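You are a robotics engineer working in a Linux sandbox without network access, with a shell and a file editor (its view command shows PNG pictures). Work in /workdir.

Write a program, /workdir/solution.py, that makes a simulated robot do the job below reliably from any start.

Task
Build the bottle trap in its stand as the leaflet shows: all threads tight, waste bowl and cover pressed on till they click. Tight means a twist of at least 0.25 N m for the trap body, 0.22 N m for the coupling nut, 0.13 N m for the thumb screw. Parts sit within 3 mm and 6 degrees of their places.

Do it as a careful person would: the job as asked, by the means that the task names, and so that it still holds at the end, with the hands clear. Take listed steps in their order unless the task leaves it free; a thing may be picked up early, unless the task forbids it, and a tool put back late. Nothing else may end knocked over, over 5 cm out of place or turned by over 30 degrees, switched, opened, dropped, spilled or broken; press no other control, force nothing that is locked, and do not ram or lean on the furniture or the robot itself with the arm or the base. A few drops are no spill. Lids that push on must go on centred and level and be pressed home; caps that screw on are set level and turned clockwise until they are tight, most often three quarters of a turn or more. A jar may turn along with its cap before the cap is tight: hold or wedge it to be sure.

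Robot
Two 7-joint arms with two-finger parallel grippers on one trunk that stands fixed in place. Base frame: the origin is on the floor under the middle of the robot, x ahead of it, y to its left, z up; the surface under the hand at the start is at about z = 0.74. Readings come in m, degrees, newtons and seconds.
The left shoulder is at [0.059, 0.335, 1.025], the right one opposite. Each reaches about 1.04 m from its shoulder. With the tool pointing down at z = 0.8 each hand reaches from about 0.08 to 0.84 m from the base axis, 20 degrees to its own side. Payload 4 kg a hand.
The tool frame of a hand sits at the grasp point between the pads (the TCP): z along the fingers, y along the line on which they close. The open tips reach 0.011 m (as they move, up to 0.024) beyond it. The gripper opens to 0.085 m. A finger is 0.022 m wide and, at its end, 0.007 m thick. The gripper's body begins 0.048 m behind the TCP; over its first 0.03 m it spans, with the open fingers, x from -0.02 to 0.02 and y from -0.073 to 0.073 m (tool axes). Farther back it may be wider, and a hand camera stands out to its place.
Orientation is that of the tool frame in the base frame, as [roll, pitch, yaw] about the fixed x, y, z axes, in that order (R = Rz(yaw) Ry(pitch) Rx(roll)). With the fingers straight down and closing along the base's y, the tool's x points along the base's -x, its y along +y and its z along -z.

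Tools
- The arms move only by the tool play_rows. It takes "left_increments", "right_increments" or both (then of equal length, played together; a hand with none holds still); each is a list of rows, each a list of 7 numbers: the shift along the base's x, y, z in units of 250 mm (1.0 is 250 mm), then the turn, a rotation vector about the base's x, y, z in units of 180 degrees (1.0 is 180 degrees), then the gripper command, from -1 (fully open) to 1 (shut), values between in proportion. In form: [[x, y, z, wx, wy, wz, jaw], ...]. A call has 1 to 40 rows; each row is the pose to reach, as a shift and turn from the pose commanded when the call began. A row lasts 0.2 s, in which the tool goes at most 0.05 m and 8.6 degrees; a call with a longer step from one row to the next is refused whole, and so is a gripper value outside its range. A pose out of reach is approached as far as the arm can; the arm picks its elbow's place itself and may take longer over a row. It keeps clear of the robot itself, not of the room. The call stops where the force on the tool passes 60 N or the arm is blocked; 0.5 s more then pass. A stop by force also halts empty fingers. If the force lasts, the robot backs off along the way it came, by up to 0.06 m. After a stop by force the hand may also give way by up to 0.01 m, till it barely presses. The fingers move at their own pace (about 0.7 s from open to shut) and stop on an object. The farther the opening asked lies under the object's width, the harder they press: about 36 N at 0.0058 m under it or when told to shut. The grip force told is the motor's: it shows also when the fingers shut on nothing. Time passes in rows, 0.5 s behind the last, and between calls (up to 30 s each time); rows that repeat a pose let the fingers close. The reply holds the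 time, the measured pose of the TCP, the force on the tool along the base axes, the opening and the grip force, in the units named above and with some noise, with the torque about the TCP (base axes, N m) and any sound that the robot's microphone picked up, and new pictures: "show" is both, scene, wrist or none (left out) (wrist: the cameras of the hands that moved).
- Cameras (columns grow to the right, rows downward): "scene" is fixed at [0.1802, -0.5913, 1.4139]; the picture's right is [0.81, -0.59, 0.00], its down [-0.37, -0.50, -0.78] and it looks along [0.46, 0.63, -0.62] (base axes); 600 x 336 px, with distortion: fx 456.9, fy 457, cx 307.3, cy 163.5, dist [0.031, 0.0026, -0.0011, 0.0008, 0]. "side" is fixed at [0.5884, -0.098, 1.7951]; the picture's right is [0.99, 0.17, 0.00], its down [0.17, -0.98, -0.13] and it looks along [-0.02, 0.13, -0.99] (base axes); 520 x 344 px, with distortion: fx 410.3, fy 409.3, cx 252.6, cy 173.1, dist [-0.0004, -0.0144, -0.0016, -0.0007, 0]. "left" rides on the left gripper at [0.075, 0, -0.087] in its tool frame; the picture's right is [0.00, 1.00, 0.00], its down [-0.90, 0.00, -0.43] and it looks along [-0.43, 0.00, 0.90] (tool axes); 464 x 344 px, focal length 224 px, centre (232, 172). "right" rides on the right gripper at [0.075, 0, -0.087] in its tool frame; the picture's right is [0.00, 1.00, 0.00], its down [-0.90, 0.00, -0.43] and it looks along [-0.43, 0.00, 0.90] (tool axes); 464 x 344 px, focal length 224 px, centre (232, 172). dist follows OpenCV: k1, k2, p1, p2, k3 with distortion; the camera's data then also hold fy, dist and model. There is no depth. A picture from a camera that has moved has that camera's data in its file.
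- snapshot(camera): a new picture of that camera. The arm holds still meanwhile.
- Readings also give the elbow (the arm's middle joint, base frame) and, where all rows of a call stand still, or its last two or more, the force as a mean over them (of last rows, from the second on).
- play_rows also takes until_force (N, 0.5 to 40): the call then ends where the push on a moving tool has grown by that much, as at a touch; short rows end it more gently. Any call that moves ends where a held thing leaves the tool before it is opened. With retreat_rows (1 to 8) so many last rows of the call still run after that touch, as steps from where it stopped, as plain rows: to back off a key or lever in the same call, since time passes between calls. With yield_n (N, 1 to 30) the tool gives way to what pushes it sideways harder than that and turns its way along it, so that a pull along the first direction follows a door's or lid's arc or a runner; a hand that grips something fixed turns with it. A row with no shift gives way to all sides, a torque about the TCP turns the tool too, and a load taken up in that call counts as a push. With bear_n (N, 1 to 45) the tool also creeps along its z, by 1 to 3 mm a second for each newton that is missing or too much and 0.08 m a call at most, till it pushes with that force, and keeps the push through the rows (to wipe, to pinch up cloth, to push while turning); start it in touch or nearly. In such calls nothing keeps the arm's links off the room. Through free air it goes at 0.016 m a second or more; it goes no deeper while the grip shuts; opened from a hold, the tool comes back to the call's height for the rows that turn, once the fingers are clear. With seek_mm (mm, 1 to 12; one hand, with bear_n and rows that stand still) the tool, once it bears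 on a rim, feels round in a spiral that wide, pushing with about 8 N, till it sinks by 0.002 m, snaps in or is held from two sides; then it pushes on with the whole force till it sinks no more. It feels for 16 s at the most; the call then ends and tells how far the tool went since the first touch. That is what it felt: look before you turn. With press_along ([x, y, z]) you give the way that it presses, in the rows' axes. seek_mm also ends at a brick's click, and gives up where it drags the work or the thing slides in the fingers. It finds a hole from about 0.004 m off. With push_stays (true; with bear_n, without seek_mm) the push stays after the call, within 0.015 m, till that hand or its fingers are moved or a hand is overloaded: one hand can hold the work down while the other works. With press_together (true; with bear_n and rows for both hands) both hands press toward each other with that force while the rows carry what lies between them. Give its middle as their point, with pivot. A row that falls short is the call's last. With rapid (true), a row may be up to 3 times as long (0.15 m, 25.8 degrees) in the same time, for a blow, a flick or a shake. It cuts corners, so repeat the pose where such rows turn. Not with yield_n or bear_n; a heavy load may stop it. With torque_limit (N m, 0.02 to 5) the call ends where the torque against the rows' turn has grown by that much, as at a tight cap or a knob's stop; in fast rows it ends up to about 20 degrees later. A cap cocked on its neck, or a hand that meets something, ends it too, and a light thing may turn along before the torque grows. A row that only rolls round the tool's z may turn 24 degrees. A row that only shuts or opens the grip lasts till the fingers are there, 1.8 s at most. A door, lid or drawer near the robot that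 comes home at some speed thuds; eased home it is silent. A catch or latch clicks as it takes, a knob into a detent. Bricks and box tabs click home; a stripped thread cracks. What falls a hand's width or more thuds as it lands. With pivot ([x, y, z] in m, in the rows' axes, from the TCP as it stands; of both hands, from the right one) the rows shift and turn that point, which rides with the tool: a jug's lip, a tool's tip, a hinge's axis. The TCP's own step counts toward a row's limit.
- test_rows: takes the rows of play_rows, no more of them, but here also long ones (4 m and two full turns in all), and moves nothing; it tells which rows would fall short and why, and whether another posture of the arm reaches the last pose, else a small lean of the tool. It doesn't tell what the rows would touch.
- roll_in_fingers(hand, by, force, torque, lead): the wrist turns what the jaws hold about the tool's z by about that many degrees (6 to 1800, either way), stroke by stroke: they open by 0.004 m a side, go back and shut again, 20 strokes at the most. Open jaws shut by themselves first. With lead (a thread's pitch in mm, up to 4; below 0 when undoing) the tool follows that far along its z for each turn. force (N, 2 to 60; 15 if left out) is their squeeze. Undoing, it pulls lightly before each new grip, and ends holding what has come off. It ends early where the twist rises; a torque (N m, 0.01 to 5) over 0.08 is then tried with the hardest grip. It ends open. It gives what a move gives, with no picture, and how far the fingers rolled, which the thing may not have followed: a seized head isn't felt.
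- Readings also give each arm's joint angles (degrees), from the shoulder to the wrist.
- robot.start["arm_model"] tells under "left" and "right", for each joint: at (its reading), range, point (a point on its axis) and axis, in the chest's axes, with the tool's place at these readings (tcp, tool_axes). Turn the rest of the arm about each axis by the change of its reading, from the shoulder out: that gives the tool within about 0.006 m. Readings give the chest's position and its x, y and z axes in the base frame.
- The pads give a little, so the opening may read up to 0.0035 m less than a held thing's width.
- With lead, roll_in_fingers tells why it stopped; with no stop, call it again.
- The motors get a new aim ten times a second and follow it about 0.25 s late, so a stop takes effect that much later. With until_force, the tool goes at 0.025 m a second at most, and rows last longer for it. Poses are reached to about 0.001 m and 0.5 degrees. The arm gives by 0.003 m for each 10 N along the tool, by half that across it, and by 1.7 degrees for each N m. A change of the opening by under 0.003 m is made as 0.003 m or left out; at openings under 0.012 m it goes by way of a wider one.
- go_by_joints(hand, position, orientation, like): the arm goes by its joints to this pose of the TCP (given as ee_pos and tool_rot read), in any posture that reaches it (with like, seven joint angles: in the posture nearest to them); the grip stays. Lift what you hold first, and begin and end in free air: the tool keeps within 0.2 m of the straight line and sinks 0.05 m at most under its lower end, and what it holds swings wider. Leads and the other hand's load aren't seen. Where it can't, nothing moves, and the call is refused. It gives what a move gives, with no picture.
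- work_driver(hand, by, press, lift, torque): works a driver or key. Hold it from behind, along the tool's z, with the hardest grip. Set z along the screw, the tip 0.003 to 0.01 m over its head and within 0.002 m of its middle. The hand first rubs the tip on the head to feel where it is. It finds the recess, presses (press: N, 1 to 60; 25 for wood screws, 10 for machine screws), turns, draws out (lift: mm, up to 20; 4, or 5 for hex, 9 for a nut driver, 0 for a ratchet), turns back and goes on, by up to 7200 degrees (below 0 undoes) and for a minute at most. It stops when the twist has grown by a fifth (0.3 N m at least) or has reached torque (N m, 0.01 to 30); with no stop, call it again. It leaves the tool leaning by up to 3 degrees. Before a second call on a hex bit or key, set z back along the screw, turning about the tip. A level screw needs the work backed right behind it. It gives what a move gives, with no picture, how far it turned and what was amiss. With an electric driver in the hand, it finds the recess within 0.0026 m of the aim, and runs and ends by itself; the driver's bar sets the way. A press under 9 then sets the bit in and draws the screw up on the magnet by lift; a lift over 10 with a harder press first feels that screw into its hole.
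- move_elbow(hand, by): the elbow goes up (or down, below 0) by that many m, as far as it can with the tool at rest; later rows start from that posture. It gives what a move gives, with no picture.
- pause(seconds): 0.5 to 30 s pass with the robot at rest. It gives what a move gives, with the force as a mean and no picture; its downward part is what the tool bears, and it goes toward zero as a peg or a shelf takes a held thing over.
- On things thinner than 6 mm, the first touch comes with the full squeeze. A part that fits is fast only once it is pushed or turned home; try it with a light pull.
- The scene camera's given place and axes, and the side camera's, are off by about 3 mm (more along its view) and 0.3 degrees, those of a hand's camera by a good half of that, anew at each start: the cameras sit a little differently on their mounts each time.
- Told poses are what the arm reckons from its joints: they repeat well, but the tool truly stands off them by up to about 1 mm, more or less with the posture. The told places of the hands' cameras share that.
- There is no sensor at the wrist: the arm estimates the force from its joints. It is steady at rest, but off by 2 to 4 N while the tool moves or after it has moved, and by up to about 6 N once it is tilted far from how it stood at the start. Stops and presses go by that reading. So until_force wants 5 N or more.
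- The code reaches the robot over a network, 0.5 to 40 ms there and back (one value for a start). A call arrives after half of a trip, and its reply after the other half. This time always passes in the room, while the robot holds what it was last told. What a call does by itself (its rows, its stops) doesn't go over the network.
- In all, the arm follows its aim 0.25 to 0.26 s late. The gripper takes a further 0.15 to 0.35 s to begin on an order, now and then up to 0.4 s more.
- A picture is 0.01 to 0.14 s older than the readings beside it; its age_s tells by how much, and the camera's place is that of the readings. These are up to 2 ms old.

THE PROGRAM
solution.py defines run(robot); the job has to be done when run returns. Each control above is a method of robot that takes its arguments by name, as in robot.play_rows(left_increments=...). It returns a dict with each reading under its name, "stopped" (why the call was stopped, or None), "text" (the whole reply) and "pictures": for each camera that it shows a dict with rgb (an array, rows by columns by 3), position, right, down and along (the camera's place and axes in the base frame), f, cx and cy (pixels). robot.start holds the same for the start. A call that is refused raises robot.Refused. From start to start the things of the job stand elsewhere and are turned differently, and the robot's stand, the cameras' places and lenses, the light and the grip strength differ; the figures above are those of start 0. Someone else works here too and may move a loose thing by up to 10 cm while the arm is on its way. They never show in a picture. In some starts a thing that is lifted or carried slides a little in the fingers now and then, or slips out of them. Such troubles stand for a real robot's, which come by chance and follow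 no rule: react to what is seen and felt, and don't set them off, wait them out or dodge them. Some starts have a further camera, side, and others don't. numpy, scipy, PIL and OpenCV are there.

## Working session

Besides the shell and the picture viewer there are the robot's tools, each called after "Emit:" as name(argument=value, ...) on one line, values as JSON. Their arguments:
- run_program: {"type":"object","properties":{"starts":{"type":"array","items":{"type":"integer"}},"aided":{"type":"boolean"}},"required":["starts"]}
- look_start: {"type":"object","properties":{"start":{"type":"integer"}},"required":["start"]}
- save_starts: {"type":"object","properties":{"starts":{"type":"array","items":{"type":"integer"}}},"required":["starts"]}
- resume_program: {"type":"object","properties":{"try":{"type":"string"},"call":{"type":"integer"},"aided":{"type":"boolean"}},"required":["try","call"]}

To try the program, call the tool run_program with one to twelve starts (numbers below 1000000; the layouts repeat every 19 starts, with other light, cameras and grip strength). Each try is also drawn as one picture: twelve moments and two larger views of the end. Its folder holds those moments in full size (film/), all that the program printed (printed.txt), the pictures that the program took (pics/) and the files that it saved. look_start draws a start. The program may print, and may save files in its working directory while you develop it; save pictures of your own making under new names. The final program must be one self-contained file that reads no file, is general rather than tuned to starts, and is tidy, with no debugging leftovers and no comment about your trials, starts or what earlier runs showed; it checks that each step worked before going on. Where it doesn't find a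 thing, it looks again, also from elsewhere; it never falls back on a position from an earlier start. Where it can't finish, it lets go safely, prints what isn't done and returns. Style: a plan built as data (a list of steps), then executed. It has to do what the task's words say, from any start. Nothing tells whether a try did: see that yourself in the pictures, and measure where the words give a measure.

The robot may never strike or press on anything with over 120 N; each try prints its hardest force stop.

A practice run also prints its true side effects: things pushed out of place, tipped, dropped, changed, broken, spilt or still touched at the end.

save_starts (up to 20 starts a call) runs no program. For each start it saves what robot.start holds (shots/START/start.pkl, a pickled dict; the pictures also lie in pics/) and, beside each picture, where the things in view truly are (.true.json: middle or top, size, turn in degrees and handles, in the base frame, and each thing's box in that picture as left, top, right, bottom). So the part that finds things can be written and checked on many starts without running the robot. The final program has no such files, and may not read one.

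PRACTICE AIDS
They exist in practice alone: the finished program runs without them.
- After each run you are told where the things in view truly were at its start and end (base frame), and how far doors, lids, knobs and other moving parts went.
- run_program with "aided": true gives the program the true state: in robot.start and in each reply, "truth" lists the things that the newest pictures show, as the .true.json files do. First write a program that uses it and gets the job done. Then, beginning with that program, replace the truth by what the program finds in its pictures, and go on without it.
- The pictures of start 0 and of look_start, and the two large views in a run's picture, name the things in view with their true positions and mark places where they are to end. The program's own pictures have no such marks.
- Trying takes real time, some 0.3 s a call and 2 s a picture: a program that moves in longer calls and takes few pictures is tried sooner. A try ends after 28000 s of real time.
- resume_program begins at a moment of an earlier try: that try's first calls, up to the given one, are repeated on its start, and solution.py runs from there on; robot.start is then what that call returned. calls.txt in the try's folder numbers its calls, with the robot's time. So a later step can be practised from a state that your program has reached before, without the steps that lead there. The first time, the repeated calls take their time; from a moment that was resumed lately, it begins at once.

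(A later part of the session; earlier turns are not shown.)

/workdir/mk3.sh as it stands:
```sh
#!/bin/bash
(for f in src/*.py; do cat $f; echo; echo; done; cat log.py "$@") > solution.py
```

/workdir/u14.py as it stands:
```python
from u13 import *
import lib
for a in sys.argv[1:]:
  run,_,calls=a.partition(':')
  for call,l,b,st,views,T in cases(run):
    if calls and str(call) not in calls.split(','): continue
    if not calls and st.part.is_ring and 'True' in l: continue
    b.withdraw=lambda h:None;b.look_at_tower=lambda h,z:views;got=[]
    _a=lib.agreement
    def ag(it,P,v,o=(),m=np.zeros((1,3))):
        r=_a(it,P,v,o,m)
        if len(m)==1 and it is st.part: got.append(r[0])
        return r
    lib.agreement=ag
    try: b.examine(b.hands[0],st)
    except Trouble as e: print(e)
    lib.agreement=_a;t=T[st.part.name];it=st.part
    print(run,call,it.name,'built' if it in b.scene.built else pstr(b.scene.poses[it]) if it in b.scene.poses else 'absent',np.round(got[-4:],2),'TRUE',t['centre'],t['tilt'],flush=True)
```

```bash
cd /workdir && cat src/h_build.py
```

```text
# ---------------------------------------------------------------- building

STIFFNESS = 1.5 / MM     # newtons of push for each metre that the aim lies below the hand
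WEDGING = 26 * MM        # an aim this much lower bears down with some 23 N and firms the grip on the thumb screw
STROKE = 270.0
OUTLET_HEADING = -73.0   # in the stand; three turns and a bit later the outlet points as in the leaflet


class Misplaced(Trouble):
    """A close look has shown that a part is not in its place."""


class Builder(Handler):
    """The skills that the plan calls for."""

    # -- the tower in the stand

    def seat(self, item, spin=0.0, above=0.0):
        return self.scene.stand @ frame(turn(EZ, spin), EZ * (item.seat + above) * MM)

    def spin(self, pose):
        return heading(pose[:3, 0]) - heading(self.scene.stand[:3, 0])

    def rim(self, step):
        return self.scene.stand[2, 3] + step.rim * MM

    def nearest_hand(self):
        return min(self.hands, key=lambda hand: np.linalg.norm(hand.shoulder - self.scene.stand[:3, 3]))

    def find_tower(self, guide, views=(), load=()):
        """The stand's pose; with pictures, the tower is first moved to where they show the guide."""
        scene = self.scene
        if not views:
            return scene.stand
        others = [*scene.others(), *load]
        stand_shows = guide is STAND or max(view.shown(STAND, scene.stand, others) for view in views) > 0.3
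        if stand_shows:
            score, stand = track(STAND, scene.stand, views, others, 8 * MM, (5, 5, 0.3, 0.05, 0.05, 3))
            if score < CONVINCING:
                raise TowerMoved("the stand is not where it was")
            if guide is STAND or np.greater(gap(stand, scene.stand), (2 * MM, 2)).any():
                scene.move_tower(stand)
        if guide is not STAND:
            pose, others = scene.poses[guide], [*scene.others(guide), *load]
            topmost = [(item.shape, scene.poses[item]) for item in {guide, *scene.built[-3:]}]
            found = clearest(topmost, views, 4 * MM, load) @ pose
            found = fit(guide.shape, found, views, (1, 1, 0.3, 0.05, 0.05, 0.05), others, 2)
            if not stand_shows and agreement(guide, found, views, others)[0] < 0.35 * scene.scores[guide]:
                raise TowerMoved(f"the {guide.name} is not where it was")
            scene.move_tower(shift(*(found - pose)[:2, 3]) @ scene.stand)
        return scene.stand

    def refind_tower(self):
        scene, spot = self.scene, self.scene.stand[:3, 3]
        load = [(item.shape, inverse(scene.stand) @ scene.poses[item]) for item in scene.built]
        score, stand = find_slab(STAND, self.look_round(self.nearest_hand(), spot), ground_grid(spot, (0.2, 0.2), 4 * MM), load)
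        if score < CONVINCING:
            raise TowerMoved("the stand is not to be seen")
        scene.move_tower(stand)

    def look_at_tower(self, hand, height):
        """Takes slanting pictures of the tower from three sides, between the open fingers."""
        self.park(self.other(hand))
        hand.opening, views = FULL_OPENING, []
        over = frame(DOWN, (*self.scene.stand[:2, 3], height + 35 * MM))
        for roll in np.array([120, 0, -120]) * np.copysign(1, hand.posture(hand.aim)[2]):
            self.travel(hand, hand.rolled(over, roll) @ shift(x=50 * MM))
            views.append(hand.look())
        return views

    def inspect(self, hand, item):
        """Whether a picture shows the part in the tower as the scene has it."""
        scene, view = self.scene, hand.look()
        pose, others = scene.poses[item], scene.others(item)
        found = fit(item.shape, pose, [view], (2, 2, 3, 3, 3, 3), others)
        score = agreement(item, found, [view], others)[0]
        return score > 0.55 * scene.scores[item] and gap(found, pose)[0] < 2.5 * MM and angle_between(found[:3, 2], EZ) < 3

    def examine(self, hand, step):
        """Finds out whether the step's part is in its place, hangs on the tower or is not there at all."""
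        item, scene = step.part, self.scene
        scene.poses[item] = self.seat(item, above=step.rim - item.seat)
        try:
            self.withdraw(hand)
            views = self.look_at_tower(hand, self.rim(step) + item.height)
        finally:
            del scene.poses[item]
        self.find_tower(step.guide, views)
        seat, others, options = self.seat(item, self.spin(self.last_seen[item]), item.proud), scene.others(), []
        radius, travel = item.shape.cloud[:, 1].max(), self.rim(step) - seat[2, 3]
        tilts = (5, 11, 19, 30, 42) + (57, 73, 90) * (item is SCREW or item.is_ring) + (123,) * (item is SCREW)
        for tilt, side in [(0, 0), *itertools.product(tilts, range(0, 360, 30))]:
            hinge = turn(EZ, side)
            pose = seat @ turned_about(np.eye(4), radius * hinge[:, 0], turn(hinge[:, 1], tilt))
            sine, hangs = np.hypot(*pose[:2, 2]), item.is_ring and tilt > 15
            asides = np.arange((4 + 8 * hangs) * MM, -9 * MM - 0.6 * item.height * sine, -4 * MM) if tilt > 15 else (0,)
            ups = np.arange(hangs * min(travel - 2 * radius * sine, 0), max(travel - radius * np.radians(tilt), 0) + 3 * MM, 2 * MM)
            moves = np.array([seat[:3, :3] @ hinge @ (aside, 0, up) for aside in asides for up in ups])
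            scores = agreement(item, pose, views, others, moves)
            options.append((scores.max() + 0.05 * (tilt == 0), shift(*moves[scores.argmax()]) @ pose))
        poses = [fit(item.shape, pose, views, (1.5, 1.5, 2, 3, 3, 3), others) if is_upright(pose) else
                 track(item, pose, views, others, 4 * MM, ASKEW)[1] for _, pose in sorted(options, key=lambda option: -option[0])[:4]]
        score, pose = max(((agreement(item, pose, views, others)[0] * (1.12 if pose is seat else 1), pose)
                           for pose in (seat, *poses)), key=lambda find: find[0])
        if score < CONVINCING or not (item.is_ring or scene.tops_tower(item, pose, views)):
            return
        if pose[2, 3] + radius * np.radians(angle_between(pose[:3, 2], EZ)) < seat[2, 3] + (4 if item.soft else 2.5) * MM:
            scene.built.append(item)
            pose = seat
        scene.poses[item] = pose

    # -- putting parts in

    def place(self, step):
        """Puts a part in its place in the tower."""
        item, scene = step.part, self.scene
        if item in scene.built:
            return
        if len(scene.poses) < len(PARTS):
            self.search([part for part in PARTS if part not in scene.poses])
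        if item.is_ring and np.linalg.norm((scene.poses[item] - scene.stand)[:2, 3]) < 6 * MM:
            hand = self.level_ring(step)
        else:
            hand, goal = self.fetch(step)
            (self.drop_over if item.soft else self.insert)(hand, goal, step)
        if item.is_ring or item is SCREW or not self.inspect(hand, item):
            self.examine(hand, step)
        else:
            scene.built.append(item)
        if item not in scene.built:
            raise Misplaced(f"the {item.name} does not sit right")

    def way_in(self, step, pose):
        """The way by which the step's part gets from this pose to its place, or None."""
        item = step.part
        spins = {CUP: SPINS[::4], BODY: [OUTLET_HEADING]}.get(item, SPINS)
        goals = [self.seat(item, spin, item.proud + step.early) for spin in spins]
        return self.choose(item, pose, goals, self.rim(step) + 8 * MM - goals[0][2, 3])

    def make_way(self, step):
        """Stands the step's part up or moves it to where it can be taken, or else its nearest neighbour farther off."""
        scene, part = self.scene, step.part
        pose, spot = scene.poses[part], apply(scene.poses[part], part.shape.middle)

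        def to_tower(place):
            return getattr(self.way_in(step, place), "cost", np.inf)

        def to_its_foot(place):
            foot = (*apply(place, part.shape.middle)[:2], scene.board[2, 3])
            goals = [frame(turn(EZ, spin), foot) for spin in SPINS[::2]]
            return getattr(self.choose(part, place, goals, anyhow=True), "cost", np.inf)

        def to_be_lifted(place):
            return getattr(self.choose(part, place, [place]), "cost", np.inf)

        def out_of_the_way(place):
            return 0 if np.linalg.norm(place[:3, 3] - spot) > 0.19 else np.inf

        def distance(item):
            return np.linalg.norm(apply(scene.poses[item], item.shape.samples) - spot, axis=1).min()

        if pose[2, 2] < -0.9:
            moved = self.turn_over(part) or self.relocate(part, to_be_lifted)
        elif part is SCREW or is_upright(pose):
            moved = self.relocate(part, to_tower)
        else:
            moved = self.relocate(part, to_tower, upright=True) or not part.is_ring and self.relocate(part, to_its_foot)
        if moved:
            return
        if not scene.on_tower(pose):
            self.search([part])
            if np.linalg.norm(apply(scene.poses[part], part.shape.middle) - spot) > 3 * MM:
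                return
        neighbours = sorted((item for item in scene.poses if item not in (part, *scene.built) and distance(item) < 0.15), key=distance)
        if not (part in scene.fallen and self.shove(part) or any(self.relocate(item, out_of_the_way) for item in neighbours)
                or self.shove(part)):
            raise Trouble(f"no hand can get at the {part.name}")

    def fetch(self, step):
        """Picks the step's part up; returns the hand and the part's place in the stand's frame."""
        item, scene = step.part, self.scene
        for _ in range(6):
            way = self.way_in(step, scene.poses[item])
            if way:
                self.pick(item, way)
                return way.hand, inverse(scene.stand) @ way.goal
            self.make_way(step)
        raise Trouble(f"no hand can get at the {item.name}")

    def insert(self, hand, goal, step):
        """Takes the held part to its place and lets go; where it sticks, it is lined up anew, then nudged about."""
        item, rim, find_base = step.part, self.rim(step), partial(self.find_tower, step.guide)
        for nudges in (NUDGES[:1], NUDGES[:1], KEY_NUDGES * (item is CUP) + NUDGES[1:5], NUDGES[5:]):
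            place, mouth = self.line_up(hand, goal, rim, find_base), rim
            if step.ledge:
                mouth = self.scene.stand[2, 3] + step.ledge * MM
                self.gauge(hand, place, mouth)
            if self.lower(hand, place, mouth, nudges, 0 if step.early else 4 * MM):
                return self.let_go(hand, frame(turn(EZ, heading(hand.load[:3, 0])), place[:3, 3] - step.early * MM * EZ))
            hand.rise(rim + 8 * MM - hand.load[2, 3], 0.01)
        raise Trouble(f"the {item.name} does not go in")

    def drop_over(self, hand, goal, step):
        """Lets a rubber ring go with the finger tips just above the rim."""
        item, rim = step.part, self.rim(step)
        place = self.line_up(hand, goal, rim, partial(self.find_tower, step.guide))
        self.check_held(hand, hand.look())
        tool = place @ inverse(hand.in_hand)
        tool = shift(z=rim + 0.5 * MM - apply(tool, hand_cloud(hand.held_width))[:, 2].min()) @ tool
        hand.settle(shift(z=(item.grip + 1.5) * MM) @ tool)
        hand.settle(tool)
        self.let_go(hand)

    def level_ring(self, step):
        """Pins the sides of a hanging ring to the rim, turns it level, draws its high side over the edge and down."""
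        item, seat, pose = step.part, self.seat(step.part), self.scene.poses[step.part]
        outside, pose = np.ptp(item.shape.cloud[:, 0]), frame(pose[:3, :3], (*seat[:2, 3], pose[2, 3]))
        hinge = unit(np.cross(pose[:3, 2], EZ))
        rot = turn(hinge, angle_between(pose[:3, 2], EZ)) @ pose[:3, :3]
        level = frame(rot, pose[:3, 3] + MM * EZ + 2.5 * MM * np.cross(hinge, EZ))
        options = [(hand, pinch(outside, -1.5 * MM, heading(hinge @ pose[:3, :3]) + side, pitch).tool, abs(pitch))
                   for hand in self.hands for side in (90, -90) for pitch in range(-45, 46, 5)]
        hand, grasp, _ = min(options, key=lambda option: 0.1 * option[2] + sum(
            option[0].effort(place @ option[1]) for place in (pose, level)))
        self.park(self.other(hand))
        hand.opening = outside + JAW_ROOM
        self.travel(hand, shift(z=self.rim(step) + 0.03 - pose[2, 3]) @ pose @ grasp)
        hand.feel(pose @ grasp, step=4 * MM)
        hand.settle(pose @ grasp)
        hand.set_opening(outside - 3 * MM)
        hand.play([blend(pose, level, share) @ grasp for share in np.arange(1, 9) / 8])
        lowest = min(level[2, 3], max(seat[2, 3] + 2.5 * MM, level[2, 3] - 15 * MM))
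        hand.feel(frame(rot, (*seat[:2, 3], lowest)) @ grasp, 12, 1.5 * MM)
        hand.set_opening(outside + JAW_ROOM)
        self.withdraw(hand)
        return hand

    # -- pressing and screwing

    def reach_for(self, hand, item, roll):
        """Brings the open fingers round a part in the tower; returns the pose in which they are to close."""
        scene, grasp = self.scene, clasp(item.width * MM, item.grip * MM).tool
        hand.opening = item.width * MM + JAW_ROOM
        self.travel(hand, shift(z=item.height - item.grip * MM + 25 * MM) @ hand.rolled(scene.poses[item] @ grasp, roll))
        self.find_tower(item, [hand.look()], [(HAND_BULK, self.other(hand).pose)])
        tool = hand.rolled(scene.poses[item] @ grasp, roll)
        hand.settle(hand.leaned(shift(z=item.height - item.grip * MM + 5 * MM) @ tool))
        if hand.feel(tool) and hand.pose[2, 3] > tool[2, 3] + 2 * MM:
            raise Trouble(f"the fingers met something beside the {item.name}")
        return tool

    def press(self, step):
        """Pushes a part down, a little harder each time, until it clicks."""
        item, hand = step.part, self.nearest_hand()
        self.park(self.other(hand))
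        tool = self.reach_for(hand, item, np.clip(hand.posture(hand.aim)[2], -90, 90))
        hand.settle(tool)
        hand.grip(item, item.width * MM)
        light = hand.force[2]
        while not hand.clicked and hand.force[2] - light < step.push and hand.aim[2, 3] > tool[2, 3] - 0.035:
            hand.play([shift(z=-2.5 * MM) @ hand.aim] * 3)
        self.withdraw(hand)
        if not hand.clicked:
            raise Trouble(f"the {item.name} did not click")
        hand.clicked, self.scene.poses[item] = False, self.seat(item)

    @contextmanager
    def steadying(self, hand):
        """Holds the waste bowl from the side, the camera above the fingers, while something else is done."""
        scene = self.scene

        def hold(yaw):
            rot = tool_rotation(yaw, -90)
            return frame(rot, apply(scene.poses[BOWL], EZ * 20 * MM) - 8 * MM * rot[:, 2])

        yaw = min(hand.outward * np.arange(60, 165, 15), key=lambda yaw: hand.effort(hold(yaw)))
        self.park(self.other(hand))
        hand.opening = 0.075
        self.travel(hand, hold(yaw) @ shift(z=-0.08))
        self.find_tower(FIBRE_WASHER, [hand.look()])
        try:
            hand.settle(hold(yaw) @ shift(z=-0.04))
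            hand.feel(hold(yaw), step=4 * MM)
            hand.grip(BOWL, 0.05)
            yield
        finally:
            self.withdraw(self.other(hand))
            hand.set_opening(0.075)
            hand.move(hand.aim @ shift(z=-0.08))

    def screw(self, step):
        """Turns a part clockwise, stroke by stroke, until it has twice borne well over the twist that it needs."""
        hand, proofs = self.nearest_hand(), 0
        self.park(self.other(hand))
        self.reach_for(hand, step.part, -STROKE / 2)
        for _ in range(16):
            proofs += self.stroke(hand, step) > 1.3 * step.torque
            if proofs == 2:
                break
        self.withdraw(hand)
        if proofs < 2 or self.degrees_left(step) > 180:
            raise Trouble(f"the {step.part.name} is not tight")

    def wring(self, step):
        """Runs a thin screw in, then bears down and turns on until it has three times borne the twist that it needs."""
        item, hand, proofs = step.part, self.nearest_hand(), 0
        self.park(self.other(hand))
        with self.steadying(self.other(hand)):
            self.reach_for(hand, item, -STROKE / 2)
            for _ in range(int(np.ceil(self.degrees_left(step) / STROKE - 0.01))):
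                self.bear_and_roll(hand, step, 1.5 * MM, 20)
            for _ in range(8):
                self.bear_and_roll(hand, step, WEDGING, 8)
                proofs += self.bears_twist(hand, step)
                if proofs == 3:
                    break
        self.withdraw(hand)
        if not proofs:
            raise Trouble(f"the {item.name} is not tight")

    def take_hold(self, hand, item, roll):
        """Rolls the open fingers back round a part in the tower and grips it; returns the pose in which they closed."""
        start = hand.rolled(self.scene.poses[item] @ clasp(item.width * MM, item.grip * MM).tool, roll)
        hand.roll(roll - hand.posture(hand.aim)[2], 20)
        hand.settle(start)
        hand.grip(item, item.width * MM)
        return start

    def note_turn(self, step, degrees):
        """Takes it that the step's part has gone this far down its thread."""
        spin, left = self.spin(self.scene.poses[step.part]) - degrees, max(0.0, self.degrees_left(step) - degrees)
        self.scene.poses[step.part] = self.seat(step.part, spin, left / 360 * step.lead)

    def bear_and_roll(self, hand, step, depth, pace):
        """One whole stroke, aimed this much lower, at this many degrees a row; the fingers slip where the part stops."""
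        start = self.take_hold(hand, step.part, -STROKE / 2)
        hand.play([shift(z=-depth) @ start] * 2)
        stopped = hand.roll(STROKE, pace)
        hand.play([shift(z=(start - hand.pose)[2, 3]) @ hand.pose] * 2)
        hand.set_opening(step.part.width * MM + JAW_ROOM)
        if stopped:
            raise Trouble(f"the {step.part.name} could not be turned ({stopped})")
        self.note_turn(step, STROKE)

    def bears_twist(self, hand, step):
        """Whether the twist that the part needs can be put on it."""
        self.take_hold(hand, step.part, 0)
        hand.read(hand.robot.roll_in_fingers(hand=hand.side, by=120, force=60, torque=step.torque, lead=step.lead))
        hand.aim, tight = hand.pose, "torque asked" in (hand.reply["stopped"] or "")
        hand.set_opening(step.part.width * MM + JAW_ROOM)
        return tight

    def degrees_left(self, step):
        return 360 * (self.scene.poses[step.part] - self.seat(step.part))[2, 3] / MM / step.lead

    def stroke(self, hand, step):
        """Turns back, grips, turns on and lets go; returns the twist that the part bore at the end."""
        item, left = step.part, self.degrees_left(step)
        length, start = min(STROKE, left + 90), self.take_hold(hand, item, -STROKE / 2)
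        fast, slack, held = np.clip(left - 60, 0, length), hand.torque[2], None

        def bear(share):
            hand.play([shift(z=-share * step.push / STIFFNESS) @ hand.pose] * 2)

        bear(0.3)
        stopped = hand.roll(fast, 20, torque_limit=0.6)
        if fast < length and not stopped:
            bear(1)
            stopped = hand.roll(length - fast, 2.5, torque_limit=1.5 * step.torque)
        if stopped or length > left:
            bear(1)
            for _ in range(10):
                hand.play([hand.aim @ frame(turn(EZ, 1.5))] * 3)
                if hand.torque[2] - slack > 2.1 * step.torque:
                    break
            held = hand.torque[2]
        self.note_turn(step, (heading(start[:3, 0]) - heading(hand.pose[:3, 0]) + 20) % 360 - 20)
        hand.play([hand.pose])
        hand.set_opening(item.width * MM + JAW_ROOM)
        return 0.0 if held is None else held - hand.torque[2]

    # -- troubles

    def clear_hands(self):
        """Puts down what the hands hold and takes them out of the way."""
        for hand in sorted(self.hands, key=lambda hand: (hand.holds(), hand.pose[2, 2])):
            hand.rest()
            hand.aim = hand.pose
            if hand.holds():
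                self.put_away(hand)
            lost = hand.held
            if lost:
                self.scene.fallen.add(lost)
                self.let_go(hand)
            self.withdraw(hand)
            self.park(hand)
            self.scene.poses.pop(lost, None)

    def recover(self, step, trouble):
        """Clears the hands and finds the tower, and a part that got lost over it, again."""
        self.clear_hands()
        if isinstance(trouble, TowerMoved):
            self.refind_tower()
        pose = self.scene.poses.get(step.part)
        if step.part not in self.scene.built and (pose is None or self.scene.on_tower(pose)) and not isinstance(trouble, Misplaced):
            self.examine(self.nearest_hand(), step)
```

```bash
cd /workdir && cp -r src src_bak10 && ./mk3.sh && python -c "import solution" && timeout 200 python u14.py 064_start69 2>&1 | tail -12 | cut -c1-200
```

```text
064_start69 266 cup seal [584.   3. 827.] yaw -1 tilt 13 [0.66 0.63 0.64 0.63] TRUE [0.584, 0.002, 0.828] 13
064_start69 336 trap body absent [0.07 0.07 0.08 0.09] TRUE [0.618, 0.2, 0.794] 0
064_start69 807 waste bowl absent [0.13 0.11 0.12 0.08] TRUE [0.556, -0.307, 0.78] 0
064_start69 931 waste gasket absent [0.   0.05 0.04 0.05] TRUE [0.546, -0.14, 0.765] 0
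064_start69 1099 waste strainer absent [0.48 0.41 0.41 0.43] TRUE [0.458, -0.14, 0.765] 0
064_start69 1135 thumb screw absent [0.31 0.36 0.33 0.28] TRUE [0.409, -0.184, 0.765] 91
064_start69 1176 thumb screw absent [0.12 0.27 0.32 0.28] TRUE [0.409, -0.184, 0.765] 91
064_start69 1190 thumb screw absent [0.26 0.3  0.28 0.29] TRUE [0.409, -0.184, 0.765] 91
064_start69 1204 thumb screw absent [0.29 0.32 0.27 0.31] TRUE [0.409, -0.184, 0.765] 91
064_start69 1218 thumb screw absent [0.29 0.3  0.27 0.26] TRUE [0.409, -0.184, 0.765] 91
064_start69 1232 thumb screw absent [0.28 0.29 0.28 0.29] TRUE [0.409, -0.184, 0.765] 91
064_start69 1246 thumb screw absent [0.29 0.3  0.31 0.31] TRUE [0.409, -0.184, 0.765] 91
```

Emit:
run_program(starts=[100,101,102,103,104,105,106,107,108,109], aided=true)

```text
start 100: the program ran to its end; ended at 1201 s after 497 calls; force stops 0; side effects: none; picture: runs/067_start100/film.png
truly, at the start (base frame, m): trap cup middle [0.51, -0.166, 0.785], turned 88.0 degrees; hair sieve middle [0.71, 0.284, 0.78], turned -87.0 degrees; cup seal middle [0.691, 0.081, 0.765], turned -90.0 degrees; dip pipe middle [0.625, 0.203, 0.819], turned -100.0 degrees; pipe washer middle [0.511, 0.171, 0.766], turned -90.0 degrees; slip ring middle [0.511, 0.256, 0.765], turned -90.0 degrees; waste gasket middle [0.601, -0.179, 0.765], turned -90.0 degrees; fibre washer middle [0.691, -0.179, 0.765], turned -90.0 degrees; waste strainer middle [0.511, -0.269, 0.765], turned -90.0 degrees; trap body middle [0.748, 0.163, 0.775], turned -180.0 degrees; coupling nut middle [0.523, 0.08, 0.77], turned 165.0 degrees; waste bowl middle [0.507, -0.086, 0.78], turned -82.0 degrees; thumb screw middle [0.561, -0.326, 0.765], turned -47.0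 degrees; waste cover middle [0.688, -0.307, 0.765], turned -170.0 degrees; fudge box middle [0.646, -0.462, 0.749], turned -3.0 degrees; brown mailer left inner wall middle [0.559, -0.533, 0.741], turned to 0.0 degrees (shut 90.0, open 0.0)
truly, at the end (base frame, m): trap cup middle [0.637, -0.049, 0.805], turned 150.0 degrees; hair sieve middle [0.637, -0.049, 0.819], turned -177.0 degrees; cup seal middle [0.637, -0.049, 0.818], turned -104.0 degrees; dip pipe middle [0.486, 0.123, 0.819], turned -101.0 degrees; pipe washer middle [0.511, 0.171, 0.766], turned -90.0 degrees; slip ring middle [0.511, 0.256, 0.765], turned -90.0 degrees; waste gasket middle [0.601, -0.179, 0.765], turned -90.0 degrees; fibre washer middle [0.691, -0.179, 0.765], turned -90.0 degrees; waste strainer middle [0.511, -0.269, 0.765], turned -90.0 degrees; trap body middle [0.748, 0.163, 0.775], turned -180.0 degrees; coupling nut middle [0.523, 0.08, 0.77], turned 165.0 degrees; waste bowl middle [0.507, -0.086, 0.78], turned -82.0 degrees; thumb screw middle [0.561, -0.326, 0.765], turned -47.0 degrees; waste cover middle [0.688, -0.307, 0.765], turned -170.0 degrees; brown mailer left front ear middle [0.47, -0.611, 0.741], turned to -0.0 degrees (shut 90.0, open 0.0); cup divider middle [0.643, 0.584, 0.806], turned -90.0 degrees
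truly, parts that move: brown mailer left inner wall turns from 90 (shut) to 0 (open) degrees: 0 at the start, 0 to 0 on the way, 0 at the end; brown mailer left front ear turns from 90 (shut) to 0 (open) degrees: -0 at the start, -0 to -0 on the way, -0 at the end; brown mailer left outer wall turns from 90 (shut) to 0 (open) degrees: -0 at the start, -0 to -0 on the way, -0 at the end
Stopped: no hand can get at the trap body. Not done: place the trap body, screw the trap body, place the dip pipe, place the pipe washer, place the slip ring, place the coupling nut, screw the coupling nut, place the waste bowl, press the waste bowl, place the waste gasket, place the fibre washer, place the waste strainer, place the thumb screw, wring the thumb screw, place the waste cover, press the waste cover

start 101: the program ran to its end; ended at 1637 s after 1179 calls; force stops 0; side effects: none; picture: runs/067_start101/film.png
truly, at the start (base frame, m): trap cup middle [0.47, 0.108, 0.785], turned -178.0 degrees; hair sieve middle [0.485, 0.178, 0.78], turned -89.0 degrees; cup seal middle [0.641, 0.181, 0.765], turned -90.0 degrees; dip pipe middle [0.551, 0.271, 0.819], turned -90.0 degrees; pipe washer middle [0.461, 0.271, 0.766], turned -90.0 degrees; slip ring middle [0.461, 0.356, 0.765], turned -90.0 degrees; waste gasket middle [0.551, -0.079, 0.765], turned -90.0 degrees; fibre washer middle [0.641, -0.079, 0.765], turned -90.0 degrees; waste strainer middle [0.453, -0.262, 0.765], turned 142.0 degrees; trap body middle [0.678, 0.332, 0.78], turned -40.0 degrees; coupling nut middle [0.545, 0.341, 0.77], turned -105.0 degrees; waste bowl middle [0.461, -0.079, 0.78], turned -90.0 degrees; thumb screw middle [0.483, -0.021, 0.765], turned 23.0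 degrees; waste cover middle [0.652, -0.206, 0.765], turned -124.0 degrees; trap stand middle [0.586, 0.051, 0.773], turned -90.0 degrees; trap parts board middle [0.546, 0.051, 0.759], turned -90.0 degrees
truly, at the end (base frame, m): trap cup middle [0.587, 0.05, 0.805], turned 147.0 degrees; hair sieve middle [0.587, 0.05, 0.819], turned -166.0 degrees; cup seal middle [0.586, 0.051, 0.818], turned -124.0 degrees; dip pipe middle [0.587, 0.05, 0.888], turned 173.0 degrees; pipe washer middle [0.588, 0.05, 0.903], turned -144.0 degrees; slip ring middle [0.587, 0.05, 0.909], turned -130.0 degrees; waste gasket middle [0.587, 0.05, 0.976], turned -109.0 degrees; fibre washer middle [0.587, 0.05, 0.981], turned -87.0 degrees; waste strainer middle [0.587, 0.05, 0.976], turned -158.0 degrees; trap body middle [0.587, 0.03, 0.859], turned -90.0 degrees; coupling nut middle [0.587, 0.05, 0.901], turned 172.0 degrees; waste bowl middle [0.587, 0.05, 0.958], turned -137.0 degrees; thumb screw middle [0.587, 0.05, 0.979], turned 106.0 degrees; waste cover middle [0.587, 0.05, 0.999], turned -50.0 degrees; brown mailer left front ear middle [0.42, -0.511, 0.741], turned to -0.0 degrees (shut 90.0, open 0.0); brown mailer left outer wall middle [0.509, -0.502, 0.741], turned to -0.0 degrees (shut 90.0, open 0.0)
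truly, parts that move: brown mailer left front ear turns from 90 (shut) to 0 (open) degrees: -0 at the start, -0 to -0 on the way, -0 at the end; brown mailer left wall top turns from 90 (shut) to 0 (open) degrees: 0 at the start, 0 to 0 on the way, 0 at the end; brown mailer front wall turns from 90 (shut) to 0 (open) degrees: 0 at the start, 0 to 0 on the way, 0 at the end; brown mailer left inner wall turns from 90 (shut) to 0 (open) degrees: 0 at the start, 0 to 0 on the way, 0 at the end; brown mailer left outer wall turns from 90 (shut) to 0 (open) degrees: -0 at the start, -0 to -0 on the way, -0 at the end
The bottle trap is built.

start 102: the program ran to its end; ended at 1522 s after 1163 calls; force stops 0; side effects: none; picture: runs/067_start102/film.png
truly, at the start (base frame, m): trap cup middle [0.461, 0.131, 0.785], turned -90.0 degrees; hair sieve middle [0.46, 0.032, 0.78], turned -22.0 degrees; cup seal middle [0.641, 0.131, 0.765], turned -90.0 degrees; dip pipe middle [0.551, 0.221, 0.819], turned -90.0 degrees; pipe washer middle [0.461, 0.221, 0.766], turned -90.0 degrees; slip ring middle [0.461, 0.306, 0.765], turned -90.0 degrees; waste gasket middle [0.551, -0.129, 0.765], turned -90.0 degrees; fibre washer middle [0.641, -0.129, 0.765], turned -90.0 degrees; waste strainer middle [0.478, -0.285, 0.765], turned -161.0 degrees; trap body middle [0.641, 0.241, 0.794], turned 90.0 degrees; coupling nut middle [0.544, 0.335, 0.77], turned 14.0 degrees; waste bowl middle [0.461, -0.129, 0.78], turned -90.0 degrees; thumb screw middle [0.492, -0.203, 0.765], turned -143.0 degrees; waste cover middle [0.59, -0.21, 0.765], turned 71.0 degrees; trap stand middle [0.586, 0.001, 0.773], turned -90.0 degrees; trap parts board middle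 [0.546, 0.001, 0.759], turned -90.0 degrees
truly, at the end (base frame, m): trap cup middle [0.587, 0.001, 0.805], turned -152.0 degrees; hair sieve middle [0.587, 0.001, 0.819], turned -70.0 degrees; cup seal middle [0.587, 0.001, 0.818], turned -106.0 degrees; dip pipe middle [0.588, 0.001, 0.888], turned -177.0 degrees; waste gasket middle [0.588, 0.001, 0.976], turned -94.0 degrees; fibre washer middle [0.588, 0.001, 0.981], turned -94.0 degrees; waste strainer middle [0.587, 0.001, 0.976], turned -93.0 degrees; trap body middle [0.588, -0.019, 0.859], turned -89.0 degrees; coupling nut middle [0.587, 0.001, 0.901], turned -89.0 degrees; waste bowl middle [0.588, 0.001, 0.958], turned -29.0 degrees; waste cover middle [0.588, 0.001, 0.999], turned 145.0 degrees; cup divider middle [0.593, 0.634, 0.806], turned -90.0 degrees; brown mailer left front ear middle [0.42, -0.561, 0.741], turned to -0.0 degrees (shut 90.0, open 0.0); brown mailer left outer wall middle [0.509, -0.552, 0.741], turned to -0.0 degrees (shut 90.0, open 0.0); brown mailer left wall top middle [0.509, -0.517, 0.741], turned to 0.0 degrees (shut 90.0, open 0.0); brown mailer left inner wall middle [0.509, -0.483, 0.741], turned to 0.0 degrees (shut 90.0, open 0.0)
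truly, parts that move: brown mailer left inner wall turns from 90 (shut) to 0 (open) degrees: 0 at the start, 0 to 0 on the way, 0 at the end; brown mailer left wall top turns from 90 (shut) to 0 (open) degrees: 0 at the start, 0 to 0 on the way, 0 at the end; brown mailer left front ear turns from 90 (shut) to 0 (open) degrees: -0 at the start, -0 to -0 on the way, -0 at the end; brown mailer left outer wall turns from 90 (shut) to 0 (open) degrees: -0 at the start, -0 to -0 on the way, -0 at the end
The bottle trap is built.

start 103: the program ran to its end; ended at 1708 s after 1261 calls; force stops 0; side effects: none; picture: runs/067_start103/film.png
truly, at the start (base frame, m): trap cup middle [0.557, -0.099, 0.785], turned -154.0 degrees; hair sieve middle [0.666, 0.048, 0.78], turned 123.0 degrees; cup seal middle [0.741, 0.031, 0.765], turned -90.0 degrees; dip pipe middle [0.621, 0.14, 0.819], turned -90.0 degrees; pipe washer middle [0.561, 0.121, 0.766], turned -90.0 degrees; slip ring middle [0.561, 0.206, 0.765], turned -90.0 degrees; waste gasket middle [0.651, -0.229, 0.765], turned -90.0 degrees; fibre washer middle [0.741, -0.229, 0.765], turned -90.0 degrees; waste strainer middle [0.599, -0.383, 0.765], turned -127.0 degrees; trap body middle [0.735, 0.189, 0.781], turned -107.0 degrees; coupling nut middle [0.651, 0.206, 0.77], turned -90.0 degrees; waste bowl middle [0.561, -0.229, 0.78], turned -90.0 degrees; thumb screw middle [0.704, -0.317, 0.765], turned 70.0 degrees; waste cover middle [0.778, -0.372, 0.765], turned -140.0 degrees; trap parts board middle [0.646, -0.099, 0.759], turned -90.0 degrees; trap stand middle [0.686, -0.099, 0.773], turned -90.0 degrees
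truly, at the end (base frame, m): trap cup middle [0.687, -0.099, 0.805], turned -92.0 degrees; hair sieve middle [0.687, -0.098, 0.819], turned 152.0 degrees; cup seal middle [0.687, -0.099, 0.818], turned -102.0 degrees; dip pipe middle [0.687, -0.098, 0.888], turned -66.0 degrees; pipe washer middle [0.688, -0.098, 0.903], turned -88.0 degrees; slip ring middle [0.688, -0.098, 0.909], turned -67.0 degrees; waste gasket middle [0.687, -0.098, 0.976], turned -96.0 degrees; fibre washer middle [0.687, -0.099, 0.981], turned -112.0 degrees; waste strainer middle [0.687, -0.098, 0.976], turned -75.0 degrees; trap body middle [0.688, -0.119, 0.859], turned -89.0 degrees; coupling nut middle [0.687, -0.099, 0.901], turned -178.0 degrees; waste bowl middle [0.687, -0.098, 0.958], turned -33.0 degrees; thumb screw middle [0.687, -0.098, 0.979], turned 136.0 degrees; waste cover middle [0.687, -0.098, 0.999], turned -66.0 degrees; brown mailer left front ear middle [0.519, -0.661, 0.741], turned to -0.0 degrees (shut 90.0, open 0.0); cup divider middle [0.693, 0.534, 0.806], turned -90.0 degrees
truly, parts that move: brown mailer left inner wall turns from 90 (shut) to 0 (open) degrees: 0 at the start, 0 to 0 on the way, 0 at the end; brown mailer left front ear turns from 90 (shut) to 0 (open) degrees: -0 at the start, -0 to -0 on the way, -0 at the end
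The bottle trap is built.

start 104: the program ran to its end; ended at 1590 s after 1204 calls; force stops 0; side effects: none; picture: runs/067_start104/film.png
truly, at the start (base frame, m): trap cup middle [0.461, 0.131, 0.785], turned -90.0 degrees; hair sieve middle [0.454, 0.034, 0.78], turned -23.0 degrees; cup seal middle [0.641, 0.131, 0.765], turned -90.0 degrees; dip pipe middle [0.63, 0.334, 0.819], turned 134.0 degrees; pipe washer middle [0.461, 0.221, 0.766], turned -90.0 degrees; slip ring middle [0.461, 0.306, 0.765], turned -90.0 degrees; waste gasket middle [0.551, -0.129, 0.765], turned -90.0 degrees; fibre washer middle [0.641, -0.129, 0.765], turned -90.0 degrees; waste strainer middle [0.477, -0.217, 0.765], turned 134.0 degrees; trap body middle [0.641, 0.241, 0.794], turned 90.0 degrees; coupling nut middle [0.551, 0.306, 0.77], turned -90.0 degrees; waste bowl middle [0.459, -0.087, 0.78], turned -21.0 degrees; thumb screw middle [0.586, -0.302, 0.765], turned -118.0 degrees; waste cover middle [0.652, -0.279, 0.765], turned 11.0 degrees; trap stand middle [0.586, 0.001, 0.773], turned -90.0 degrees; trap parts board middle [0.546, 0.001, 0.759], turned -90.0 degrees
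truly, at the end (base frame, m): trap cup middle [0.588, 0.0, 0.805], turned -151.0 degrees; hair sieve middle [0.589, 0.0, 0.819], turned -83.0 degrees; cup seal middle [0.588, 0.001, 0.818], turned -107.0 degrees; dip pipe middle [0.589, 0.0, 0.888], turned 51.0 degrees; pipe washer middle [0.589, 0.0, 0.903], turned -127.0 degrees; slip ring middle [0.588, 0.0, 0.909], turned 120.0 degrees; waste gasket middle [0.588, -0.001, 0.976], turned -105.0 degrees; fibre washer middle [0.588, -0.001, 0.981], turned -83.0 degrees; waste strainer middle [0.589, 0.0, 0.976], turned -162.0 degrees; trap body middle [0.59, -0.02, 0.859], turned -85.0 degrees; coupling nut middle [0.588, 0.0, 0.901], turned 168.0 degrees; waste bowl middle [0.589, 0.0, 0.958], turned 40.0 degrees; thumb screw middle [0.589, 0.0, 0.979], turned 67.0 degrees; waste cover middle [0.589, 0.0, 0.999], turned 100.0 degrees; cup divider middle [0.593, 0.634, 0.806], turned -90.0 degrees; brown mailer left front ear middle [0.419, -0.561, 0.741], turned to -0.0 degrees (shut 90.0, open 0.0)
truly, parts that move: brown mailer left inner wall turns from 90 (shut) to 0 (open) degrees: 0 at the start, 0 to 0 on the way, 0 at the end; brown mailer left wall top turns from 90 (shut) to 0 (open) degrees: 0 at the start, 0 to 0 on the way, 0 at the end; brown mailer left front ear turns from 90 (shut) to 0 (open) degrees: -0 at the start, -0 to -0 on the way, -0 at the end; brown mailer left outer wall turns from 90 (shut) to 0 (open) degrees: -0 at the start, -0 to -0 on the way, -0 at the end
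The bottle trap is built.

start 105: the program ran to its end; ended at 1704 s after 1252 calls; force stops 0; side effects: none; picture: runs/067_start105/film.png
truly, at the start (base frame, m): trap cup middle [0.517, 0.127, 0.785], turned -2.0 degrees; hair sieve middle [0.601, 0.181, 0.78], turned -90.0 degrees; cup seal middle [0.691, 0.181, 0.765], turned -90.0 degrees; dip pipe middle [0.601, 0.271, 0.819], turned -90.0 degrees; pipe washer middle [0.511, 0.271, 0.766], turned -90.0 degrees; slip ring middle [0.511, 0.356, 0.765], turned -90.0 degrees; waste gasket middle [0.601, -0.079, 0.765], turned -90.0 degrees; fibre washer middle [0.691, -0.079, 0.765], turned -90.0 degrees; waste strainer middle [0.505, -0.223, 0.765], turned 92.0 degrees; trap body middle [0.715, 0.309, 0.781], turned 63.0 degrees; coupling nut middle [0.577, 0.384, 0.77], turned 5.0 degrees; waste bowl middle [0.511, -0.079, 0.78], turned -90.0 degrees; thumb screw middle [0.606, -0.271, 0.765], turned 38.0 degrees; waste cover middle [0.723, -0.255, 0.765], turned 38.0 degrees; trap parts board middle [0.596, 0.051, 0.759], turned -90.0 degrees; trap stand middle [0.636, 0.051, 0.773], turned -90.0 degrees
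truly, at the end (base frame, m): trap cup middle [0.64, 0.051, 0.805], turned -153.0 degrees; hair sieve middle [0.64, 0.051, 0.819], turned -137.0 degrees; cup seal middle [0.64, 0.051, 0.818], turned -107.0 degrees; dip pipe middle [0.64, 0.052, 0.888], turned 175.0 degrees; pipe washer middle [0.641, 0.052, 0.903], turned -141.0 degrees; slip ring middle [0.64, 0.051, 0.909], turned 116.0 degrees; waste gasket middle [0.64, 0.051, 0.976], turned -102.0 degrees; fibre washer middle [0.641, 0.052, 0.981], turned -97.0 degrees; waste strainer middle [0.64, 0.052, 0.976], turned 24.0 degrees; trap body middle [0.641, 0.031, 0.859], turned -88.0 degrees; coupling nut middle [0.64, 0.051, 0.901], turned -99.0 degrees; waste bowl middle [0.64, 0.051, 0.958], turned -136.0 degrees; thumb screw middle [0.64, 0.051, 0.979], turned 109.0 degrees; waste cover middle [0.64, 0.051, 0.999], turned 80.0 degrees; brown mailer left front ear middle [0.469, -0.511, 0.741], turned to -0.0 degrees (shut 90.0, open 0.0); brown mailer front wall middle [0.468, -0.627, 0.741], turned to 0.0 degrees (shut 90.0, open 0.0)
truly, parts that move: brown mailer left front ear turns from 90 (shut) to 0 (open) degrees: -0 at the start, -0 to -0 on the way, -0 at the end; brown mailer left wall top turns from 90 (shut) to 0 (open) degrees: 0 at the start, 0 to 0 on the way, 0 at the end; brown mailer front wall turns from 90 (shut) to 0 (open) degrees: 0 at the start, 0 to 0 on the way, 0 at the end; brown mailer left outer wall turns from 90 (shut) to 0 (open) degrees: -0 at the start, -0 to -0 on the way, -0 at the end; brown mailer left inner wall turns from 90 (shut) to 0 (open) degrees: 0 at the start, 0 to 0 on the way, 0 at the end
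The bottle trap is built.

start 106: the program ran to its end; ended at 1818 s after 1284 calls; force stops 0; side effects: none; picture: runs/067_start106/film.png
truly, at the start (base frame, m): trap cup middle [0.511, 0.081, 0.785], turned -90.0 degrees; hair sieve middle [0.513, -0.009, 0.78], turned 91.0 degrees; cup seal middle [0.691, 0.081, 0.765], turned -90.0 degrees; dip pipe middle [0.719, 0.259, 0.819], turned -106.0 degrees; pipe washer middle [0.511, 0.171, 0.766], turned -90.0 degrees; slip ring middle [0.511, 0.256, 0.765], turned -90.0 degrees; waste gasket middle [0.601, -0.179, 0.765], turned -90.0 degrees; fibre washer middle [0.691, -0.179, 0.765], turned -90.0 degrees; waste strainer middle [0.514, -0.335, 0.765], turned -65.0 degrees; trap body middle [0.695, 0.187, 0.781], turned 175.0 degrees; coupling nut middle [0.587, 0.249, 0.77], turned -57.0 degrees; waste bowl middle [0.696, -0.363, 0.78], turned -54.0 degrees; thumb screw middle [0.637, -0.235, 0.765], turned 30.0 degrees; waste cover middle [0.691, -0.269, 0.765], turned -90.0 degrees; trap stand middle [0.636, -0.049, 0.773], turned -90.0 degrees; trap parts board middle [0.596, -0.049, 0.759], turned -90.0 degrees
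truly, at the end (base frame, m): trap cup middle [0.638, -0.048, 0.805], turned -30.0 degrees; hair sieve middle [0.638, -0.047, 0.819], turned 151.0 degrees; cup seal middle [0.637, -0.047, 0.818], turned -120.0 degrees; dip pipe middle [0.638, -0.048, 0.888], turned 178.0 degrees; pipe washer middle [0.637, -0.048, 0.903], turned -69.0 degrees; slip ring middle [0.638, -0.047, 0.909], turned -123.0 degrees; waste gasket middle [0.638, -0.047, 0.976], turned -92.0 degrees; fibre washer middle [0.638, -0.047, 0.981], turned -92.0 degrees; waste strainer middle [0.638, -0.048, 0.976], turned 5.0 degrees; trap body middle [0.639, -0.068, 0.859], turned -86.0 degrees; coupling nut middle [0.637, -0.048, 0.901], turned -129.0 degrees; waste bowl middle [0.638, -0.048, 0.958], turned 38.0 degrees; thumb screw middle [0.638, -0.048, 0.979], turned 47.0 degrees; waste cover middle [0.638, -0.048, 0.999], turned 0.0 degrees; cup divider middle [0.643, 0.584, 0.806], turned -90.0 degrees; brown mailer left front ear middle [0.47, -0.611, 0.741], turned to -0.0 degrees (shut 90.0, open 0.0)
truly, parts that move: brown mailer left inner wall turns from 90 (shut) to 0 (open) degrees: 0 at the start, 0 to 0 on the way, 0 at the end; brown mailer left front ear turns from 90 (shut) to 0 (open) degrees: -0 at the start, -0 to -0 on the way, -0 at the end
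The bottle trap is built.

start 107: the program ran to its end; ended at 1624 s after 1227 calls; force stops 0; side effects: none; picture: runs/067_start107/film.png
truly, at the start (base frame, m): trap cup middle [0.462, 0.019, 0.785], turned -7.0 degrees; hair sieve middle [0.544, 0.178, 0.78], turned 141.0 degrees; cup seal middle [0.641, 0.131, 0.765], turned -90.0 degrees; dip pipe middle [0.546, 0.275, 0.819], turned 95.0 degrees; pipe washer middle [0.461, 0.221, 0.766], turned -90.0 degrees; slip ring middle [0.461, 0.306, 0.765], turned -90.0 degrees; waste gasket middle [0.551, -0.129, 0.765], turned -90.0 degrees; fibre washer middle [0.641, -0.129, 0.765], turned -90.0 degrees; waste strainer middle [0.459, -0.14, 0.765], turned -69.0 degrees; trap body middle [0.641, 0.241, 0.794], turned 90.0 degrees; coupling nut middle [0.577, 0.351, 0.77], turned 151.0 degrees; waste bowl middle [0.555, -0.309, 0.78], turned -48.0 degrees; thumb screw middle [0.461, -0.277, 0.765], turned -174.0 degrees; waste cover middle [0.676, -0.279, 0.765], turned -78.0 degrees; trap stand middle [0.586, 0.001, 0.773], turned -90.0 degrees; trap parts board middle [0.546, 0.001, 0.759], turned -90.0 degrees
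truly, at the end (base frame, m): trap cup middle [0.587, 0.001, 0.805], turned -32.0 degrees; hair sieve middle [0.588, 0.002, 0.819], turned 92.0 degrees; cup seal middle [0.588, 0.001, 0.818], turned -123.0 degrees; dip pipe middle [0.588, 0.001, 0.888], turned 10.0 degrees; pipe washer middle [0.587, 0.001, 0.903], turned -138.0 degrees; slip ring middle [0.588, 0.001, 0.909], turned -127.0 degrees; waste gasket middle [0.587, 0.001, 0.976], turned -167.0 degrees; fibre washer middle [0.588, 0.002, 0.981], turned 39.0 degrees; waste strainer middle [0.587, 0.001, 0.976], turned -33.0 degrees; trap body middle [0.588, -0.019, 0.859], turned -87.0 degrees; coupling nut middle [0.587, 0.001, 0.901], turned 45.0 degrees; waste bowl middle [0.588, 0.001, 0.958], turned 42.0 degrees; thumb screw middle [0.587, 0.001, 0.979], turned 120.0 degrees; waste cover middle [0.587, 0.001, 0.999], turned 11.0 degrees; cup divider middle [0.593, 0.634, 0.806], turned -90.0 degrees; brown mailer left front ear middle [0.42, -0.561, 0.741], turned to -0.0 degrees (shut 90.0, open 0.0)
truly, parts that move: brown mailer left inner wall turns from 90 (shut) to 0 (open) degrees: 0 at the start, 0 to 0 on the way, 0 at the end; brown mailer left wall top turns from 90 (shut) to 0 (open) degrees: 0 at the start, 0 to 0 on the way, 0 at the end; brown mailer left front ear turns from 90 (shut) to 0 (open) degrees: -0 at the start, -0 to -0 on the way, -0 at the end; brown mailer left outer wall turns from 90 (shut) to 0 (open) degrees: -0 at the start, -0 to -0 on the way, -0 at the end
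The bottle trap is built.

start 108: the program ran to its end; ended at 1736 s after 1256 calls; force stops 0; side effects: none; picture: runs/067_start108/film.png
truly, at the start (base frame, m): trap cup middle [0.535, 0.136, 0.785], turned -71.0 degrees; hair sieve middle [0.479, -0.103, 0.78], turned 95.0 degrees; cup seal middle [0.641, 0.131, 0.765], turned -90.0 degrees; dip pipe middle [0.539, 0.261, 0.819], turned -54.0 degrees; pipe washer middle [0.461, 0.221, 0.766], turned -90.0 degrees; slip ring middle [0.461, 0.306, 0.765], turned -90.0 degrees; waste gasket middle [0.551, -0.129, 0.765], turned -90.0 degrees; fibre washer middle [0.641, -0.129, 0.765], turned -90.0 degrees; waste strainer middle [0.461, -0.219, 0.765], turned -90.0 degrees; trap body middle [0.648, 0.245, 0.781], turned -43.0 degrees; coupling nut middle [0.459, 0.01, 0.77], turned -56.0 degrees; waste bowl middle [0.488, -0.313, 0.78], turned 171.0 degrees; thumb screw middle [0.632, -0.282, 0.765], turned -109.0 degrees; waste cover middle [0.641, -0.219, 0.765], turned -90.0 degrees; trap stand middle [0.586, 0.001, 0.773], turned -90.0 degrees; trap parts board middle [0.546, 0.001, 0.759], turned -90.0 degrees
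truly, at the end (base frame, m): trap cup middle [0.586, 0.001, 0.805], turned 148.0 degrees; hair sieve middle [0.585, 0.002, 0.819], turned 151.0 degrees; cup seal middle [0.586, 0.002, 0.818], turned -105.0 degrees; dip pipe middle [0.585, 0.001, 0.888], turned -136.0 degrees; pipe washer middle [0.585, 0.001, 0.903], turned -135.0 degrees; slip ring middle [0.585, 0.001, 0.909], turned -128.0 degrees; waste gasket middle [0.585, 0.001, 0.976], turned -111.0 degrees; fibre washer middle [0.586, 0.001, 0.981], turned -91.0 degrees; waste strainer middle [0.585, 0.001, 0.976], turned -32.0 degrees; trap body middle [0.586, -0.019, 0.859], turned -88.0 degrees; coupling nut middle [0.586, 0.001, 0.901], turned -116.0 degrees; waste bowl middle [0.585, 0.001, 0.958], turned -100.0 degrees; thumb screw middle [0.585, 0.001, 0.979], turned 74.0 degrees; waste cover middle [0.585, 0.001, 0.999], turned -15.0 degrees; cup divider middle [0.593, 0.634, 0.806], turned -90.0 degrees; brown mailer left front ear middle [0.419, -0.561, 0.741], turned to -0.0 degrees (shut 90.0, open 0.0)
truly, parts that move: brown mailer left inner wall turns from 90 (shut) to 0 (open) degrees: 0 at the start, 0 to 0 on the way, 0 at the end; brown mailer left wall top turns from 90 (shut) to 0 (open) degrees: 0 at the start, 0 to 0 on the way, 0 at the end; brown mailer left front ear turns from 90 (shut) to 0 (open) degrees: -0 at the start, -0 to -0 on the way, -0 at the end; brown mailer left outer wall turns from 90 (shut) to 0 (open) degrees: -0 at the start, -0 to -0 on the way, -0 at the end
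The bottle trap is built.

start 109: the program ran to its end; ended at 1749 s after 1258 calls; force stops 0; side effects: none; picture: runs/067_start109/film.png
truly, at the start (base frame, m): trap cup middle [0.454, 0.097, 0.785], turned -19.0 degrees; hair sieve middle [0.551, 0.131, 0.78], turned -90.0 degrees; cup seal middle [0.641, 0.131, 0.765], turned -90.0 degrees; dip pipe middle [0.619, 0.227, 0.819], turned 167.0 degrees; pipe washer middle [0.461, 0.221, 0.766], turned -90.0 degrees; slip ring middle [0.461, 0.306, 0.765], turned -90.0 degrees; waste gasket middle [0.551, -0.129, 0.765], turned -90.0 degrees; fibre washer middle [0.641, -0.129, 0.765], turned -90.0 degrees; waste strainer middle [0.675, -0.225, 0.765], turned -99.0 degrees; trap body middle [0.682, 0.349, 0.777], turned 21.0 degrees; coupling nut middle [0.557, 0.347, 0.77], turned 91.0 degrees; waste bowl middle [0.461, -0.129, 0.78], turned -90.0 degrees; thumb screw middle [0.491, -0.285, 0.765], turned -33.0 degrees; waste cover middle [0.559, -0.315, 0.765], turned 27.0 degrees; trap stand middle [0.586, 0.001, 0.773], turned -90.0 degrees; trap parts board middle [0.546, 0.001, 0.759], turned -90.0 degrees
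truly, at the end (base frame, m): trap cup middle [0.587, 0.001, 0.805], turned -91.0 degrees; hair sieve middle [0.587, 0.001, 0.819], turned -163.0 degrees; cup seal middle [0.587, 0.001, 0.818], turned -107.0 degrees; dip pipe middle [0.587, 0.001, 0.888], turned 92.0 degrees; pipe washer middle [0.587, 0.001, 0.903], turned -134.0 degrees; slip ring middle [0.588, 0.001, 0.909], turned -121.0 degrees; waste gasket middle [0.587, 0.002, 0.976], turned -94.0 degrees; fibre washer middle [0.587, 0.001, 0.981], turned -91.0 degrees; waste strainer middle [0.587, 0.001, 0.976], turned -72.0 degrees; trap body middle [0.589, -0.019, 0.859], turned -85.0 degrees; coupling nut middle [0.587, 0.001, 0.901], turned -7.0 degrees; waste bowl middle [0.587, 0.001, 0.958], turned -31.0 degrees; thumb screw middle [0.587, 0.001, 0.979], turned 67.0 degrees; waste cover middle [0.587, 0.001, 0.999], turned 117.0 degrees; cup divider middle [0.593, 0.634, 0.806], turned -90.0 degrees; brown mailer left front ear middle [0.419, -0.561, 0.741], turned to -0.0 degrees (shut 90.0, open 0.0)
truly, parts that move: brown mailer left inner wall turns from 90 (shut) to 0 (open) degrees: 0 at the start, 0 to 0 on the way, 0 at the end; brown mailer left wall top turns from 90 (shut) to 0 (open) degrees: 0 at the start, 0 to 0 on the way, 0 at the end; brown mailer left front ear turns from 90 (shut) to 0 (open) degrees: -0 at the start, -0 to -0 on the way, -0 at the end; brown mailer left outer wall turns from 90 (shut) to 0 (open) degrees: -0 at the start, -0 to -0 on the way, -0 at the end
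The bottle trap is built.
```

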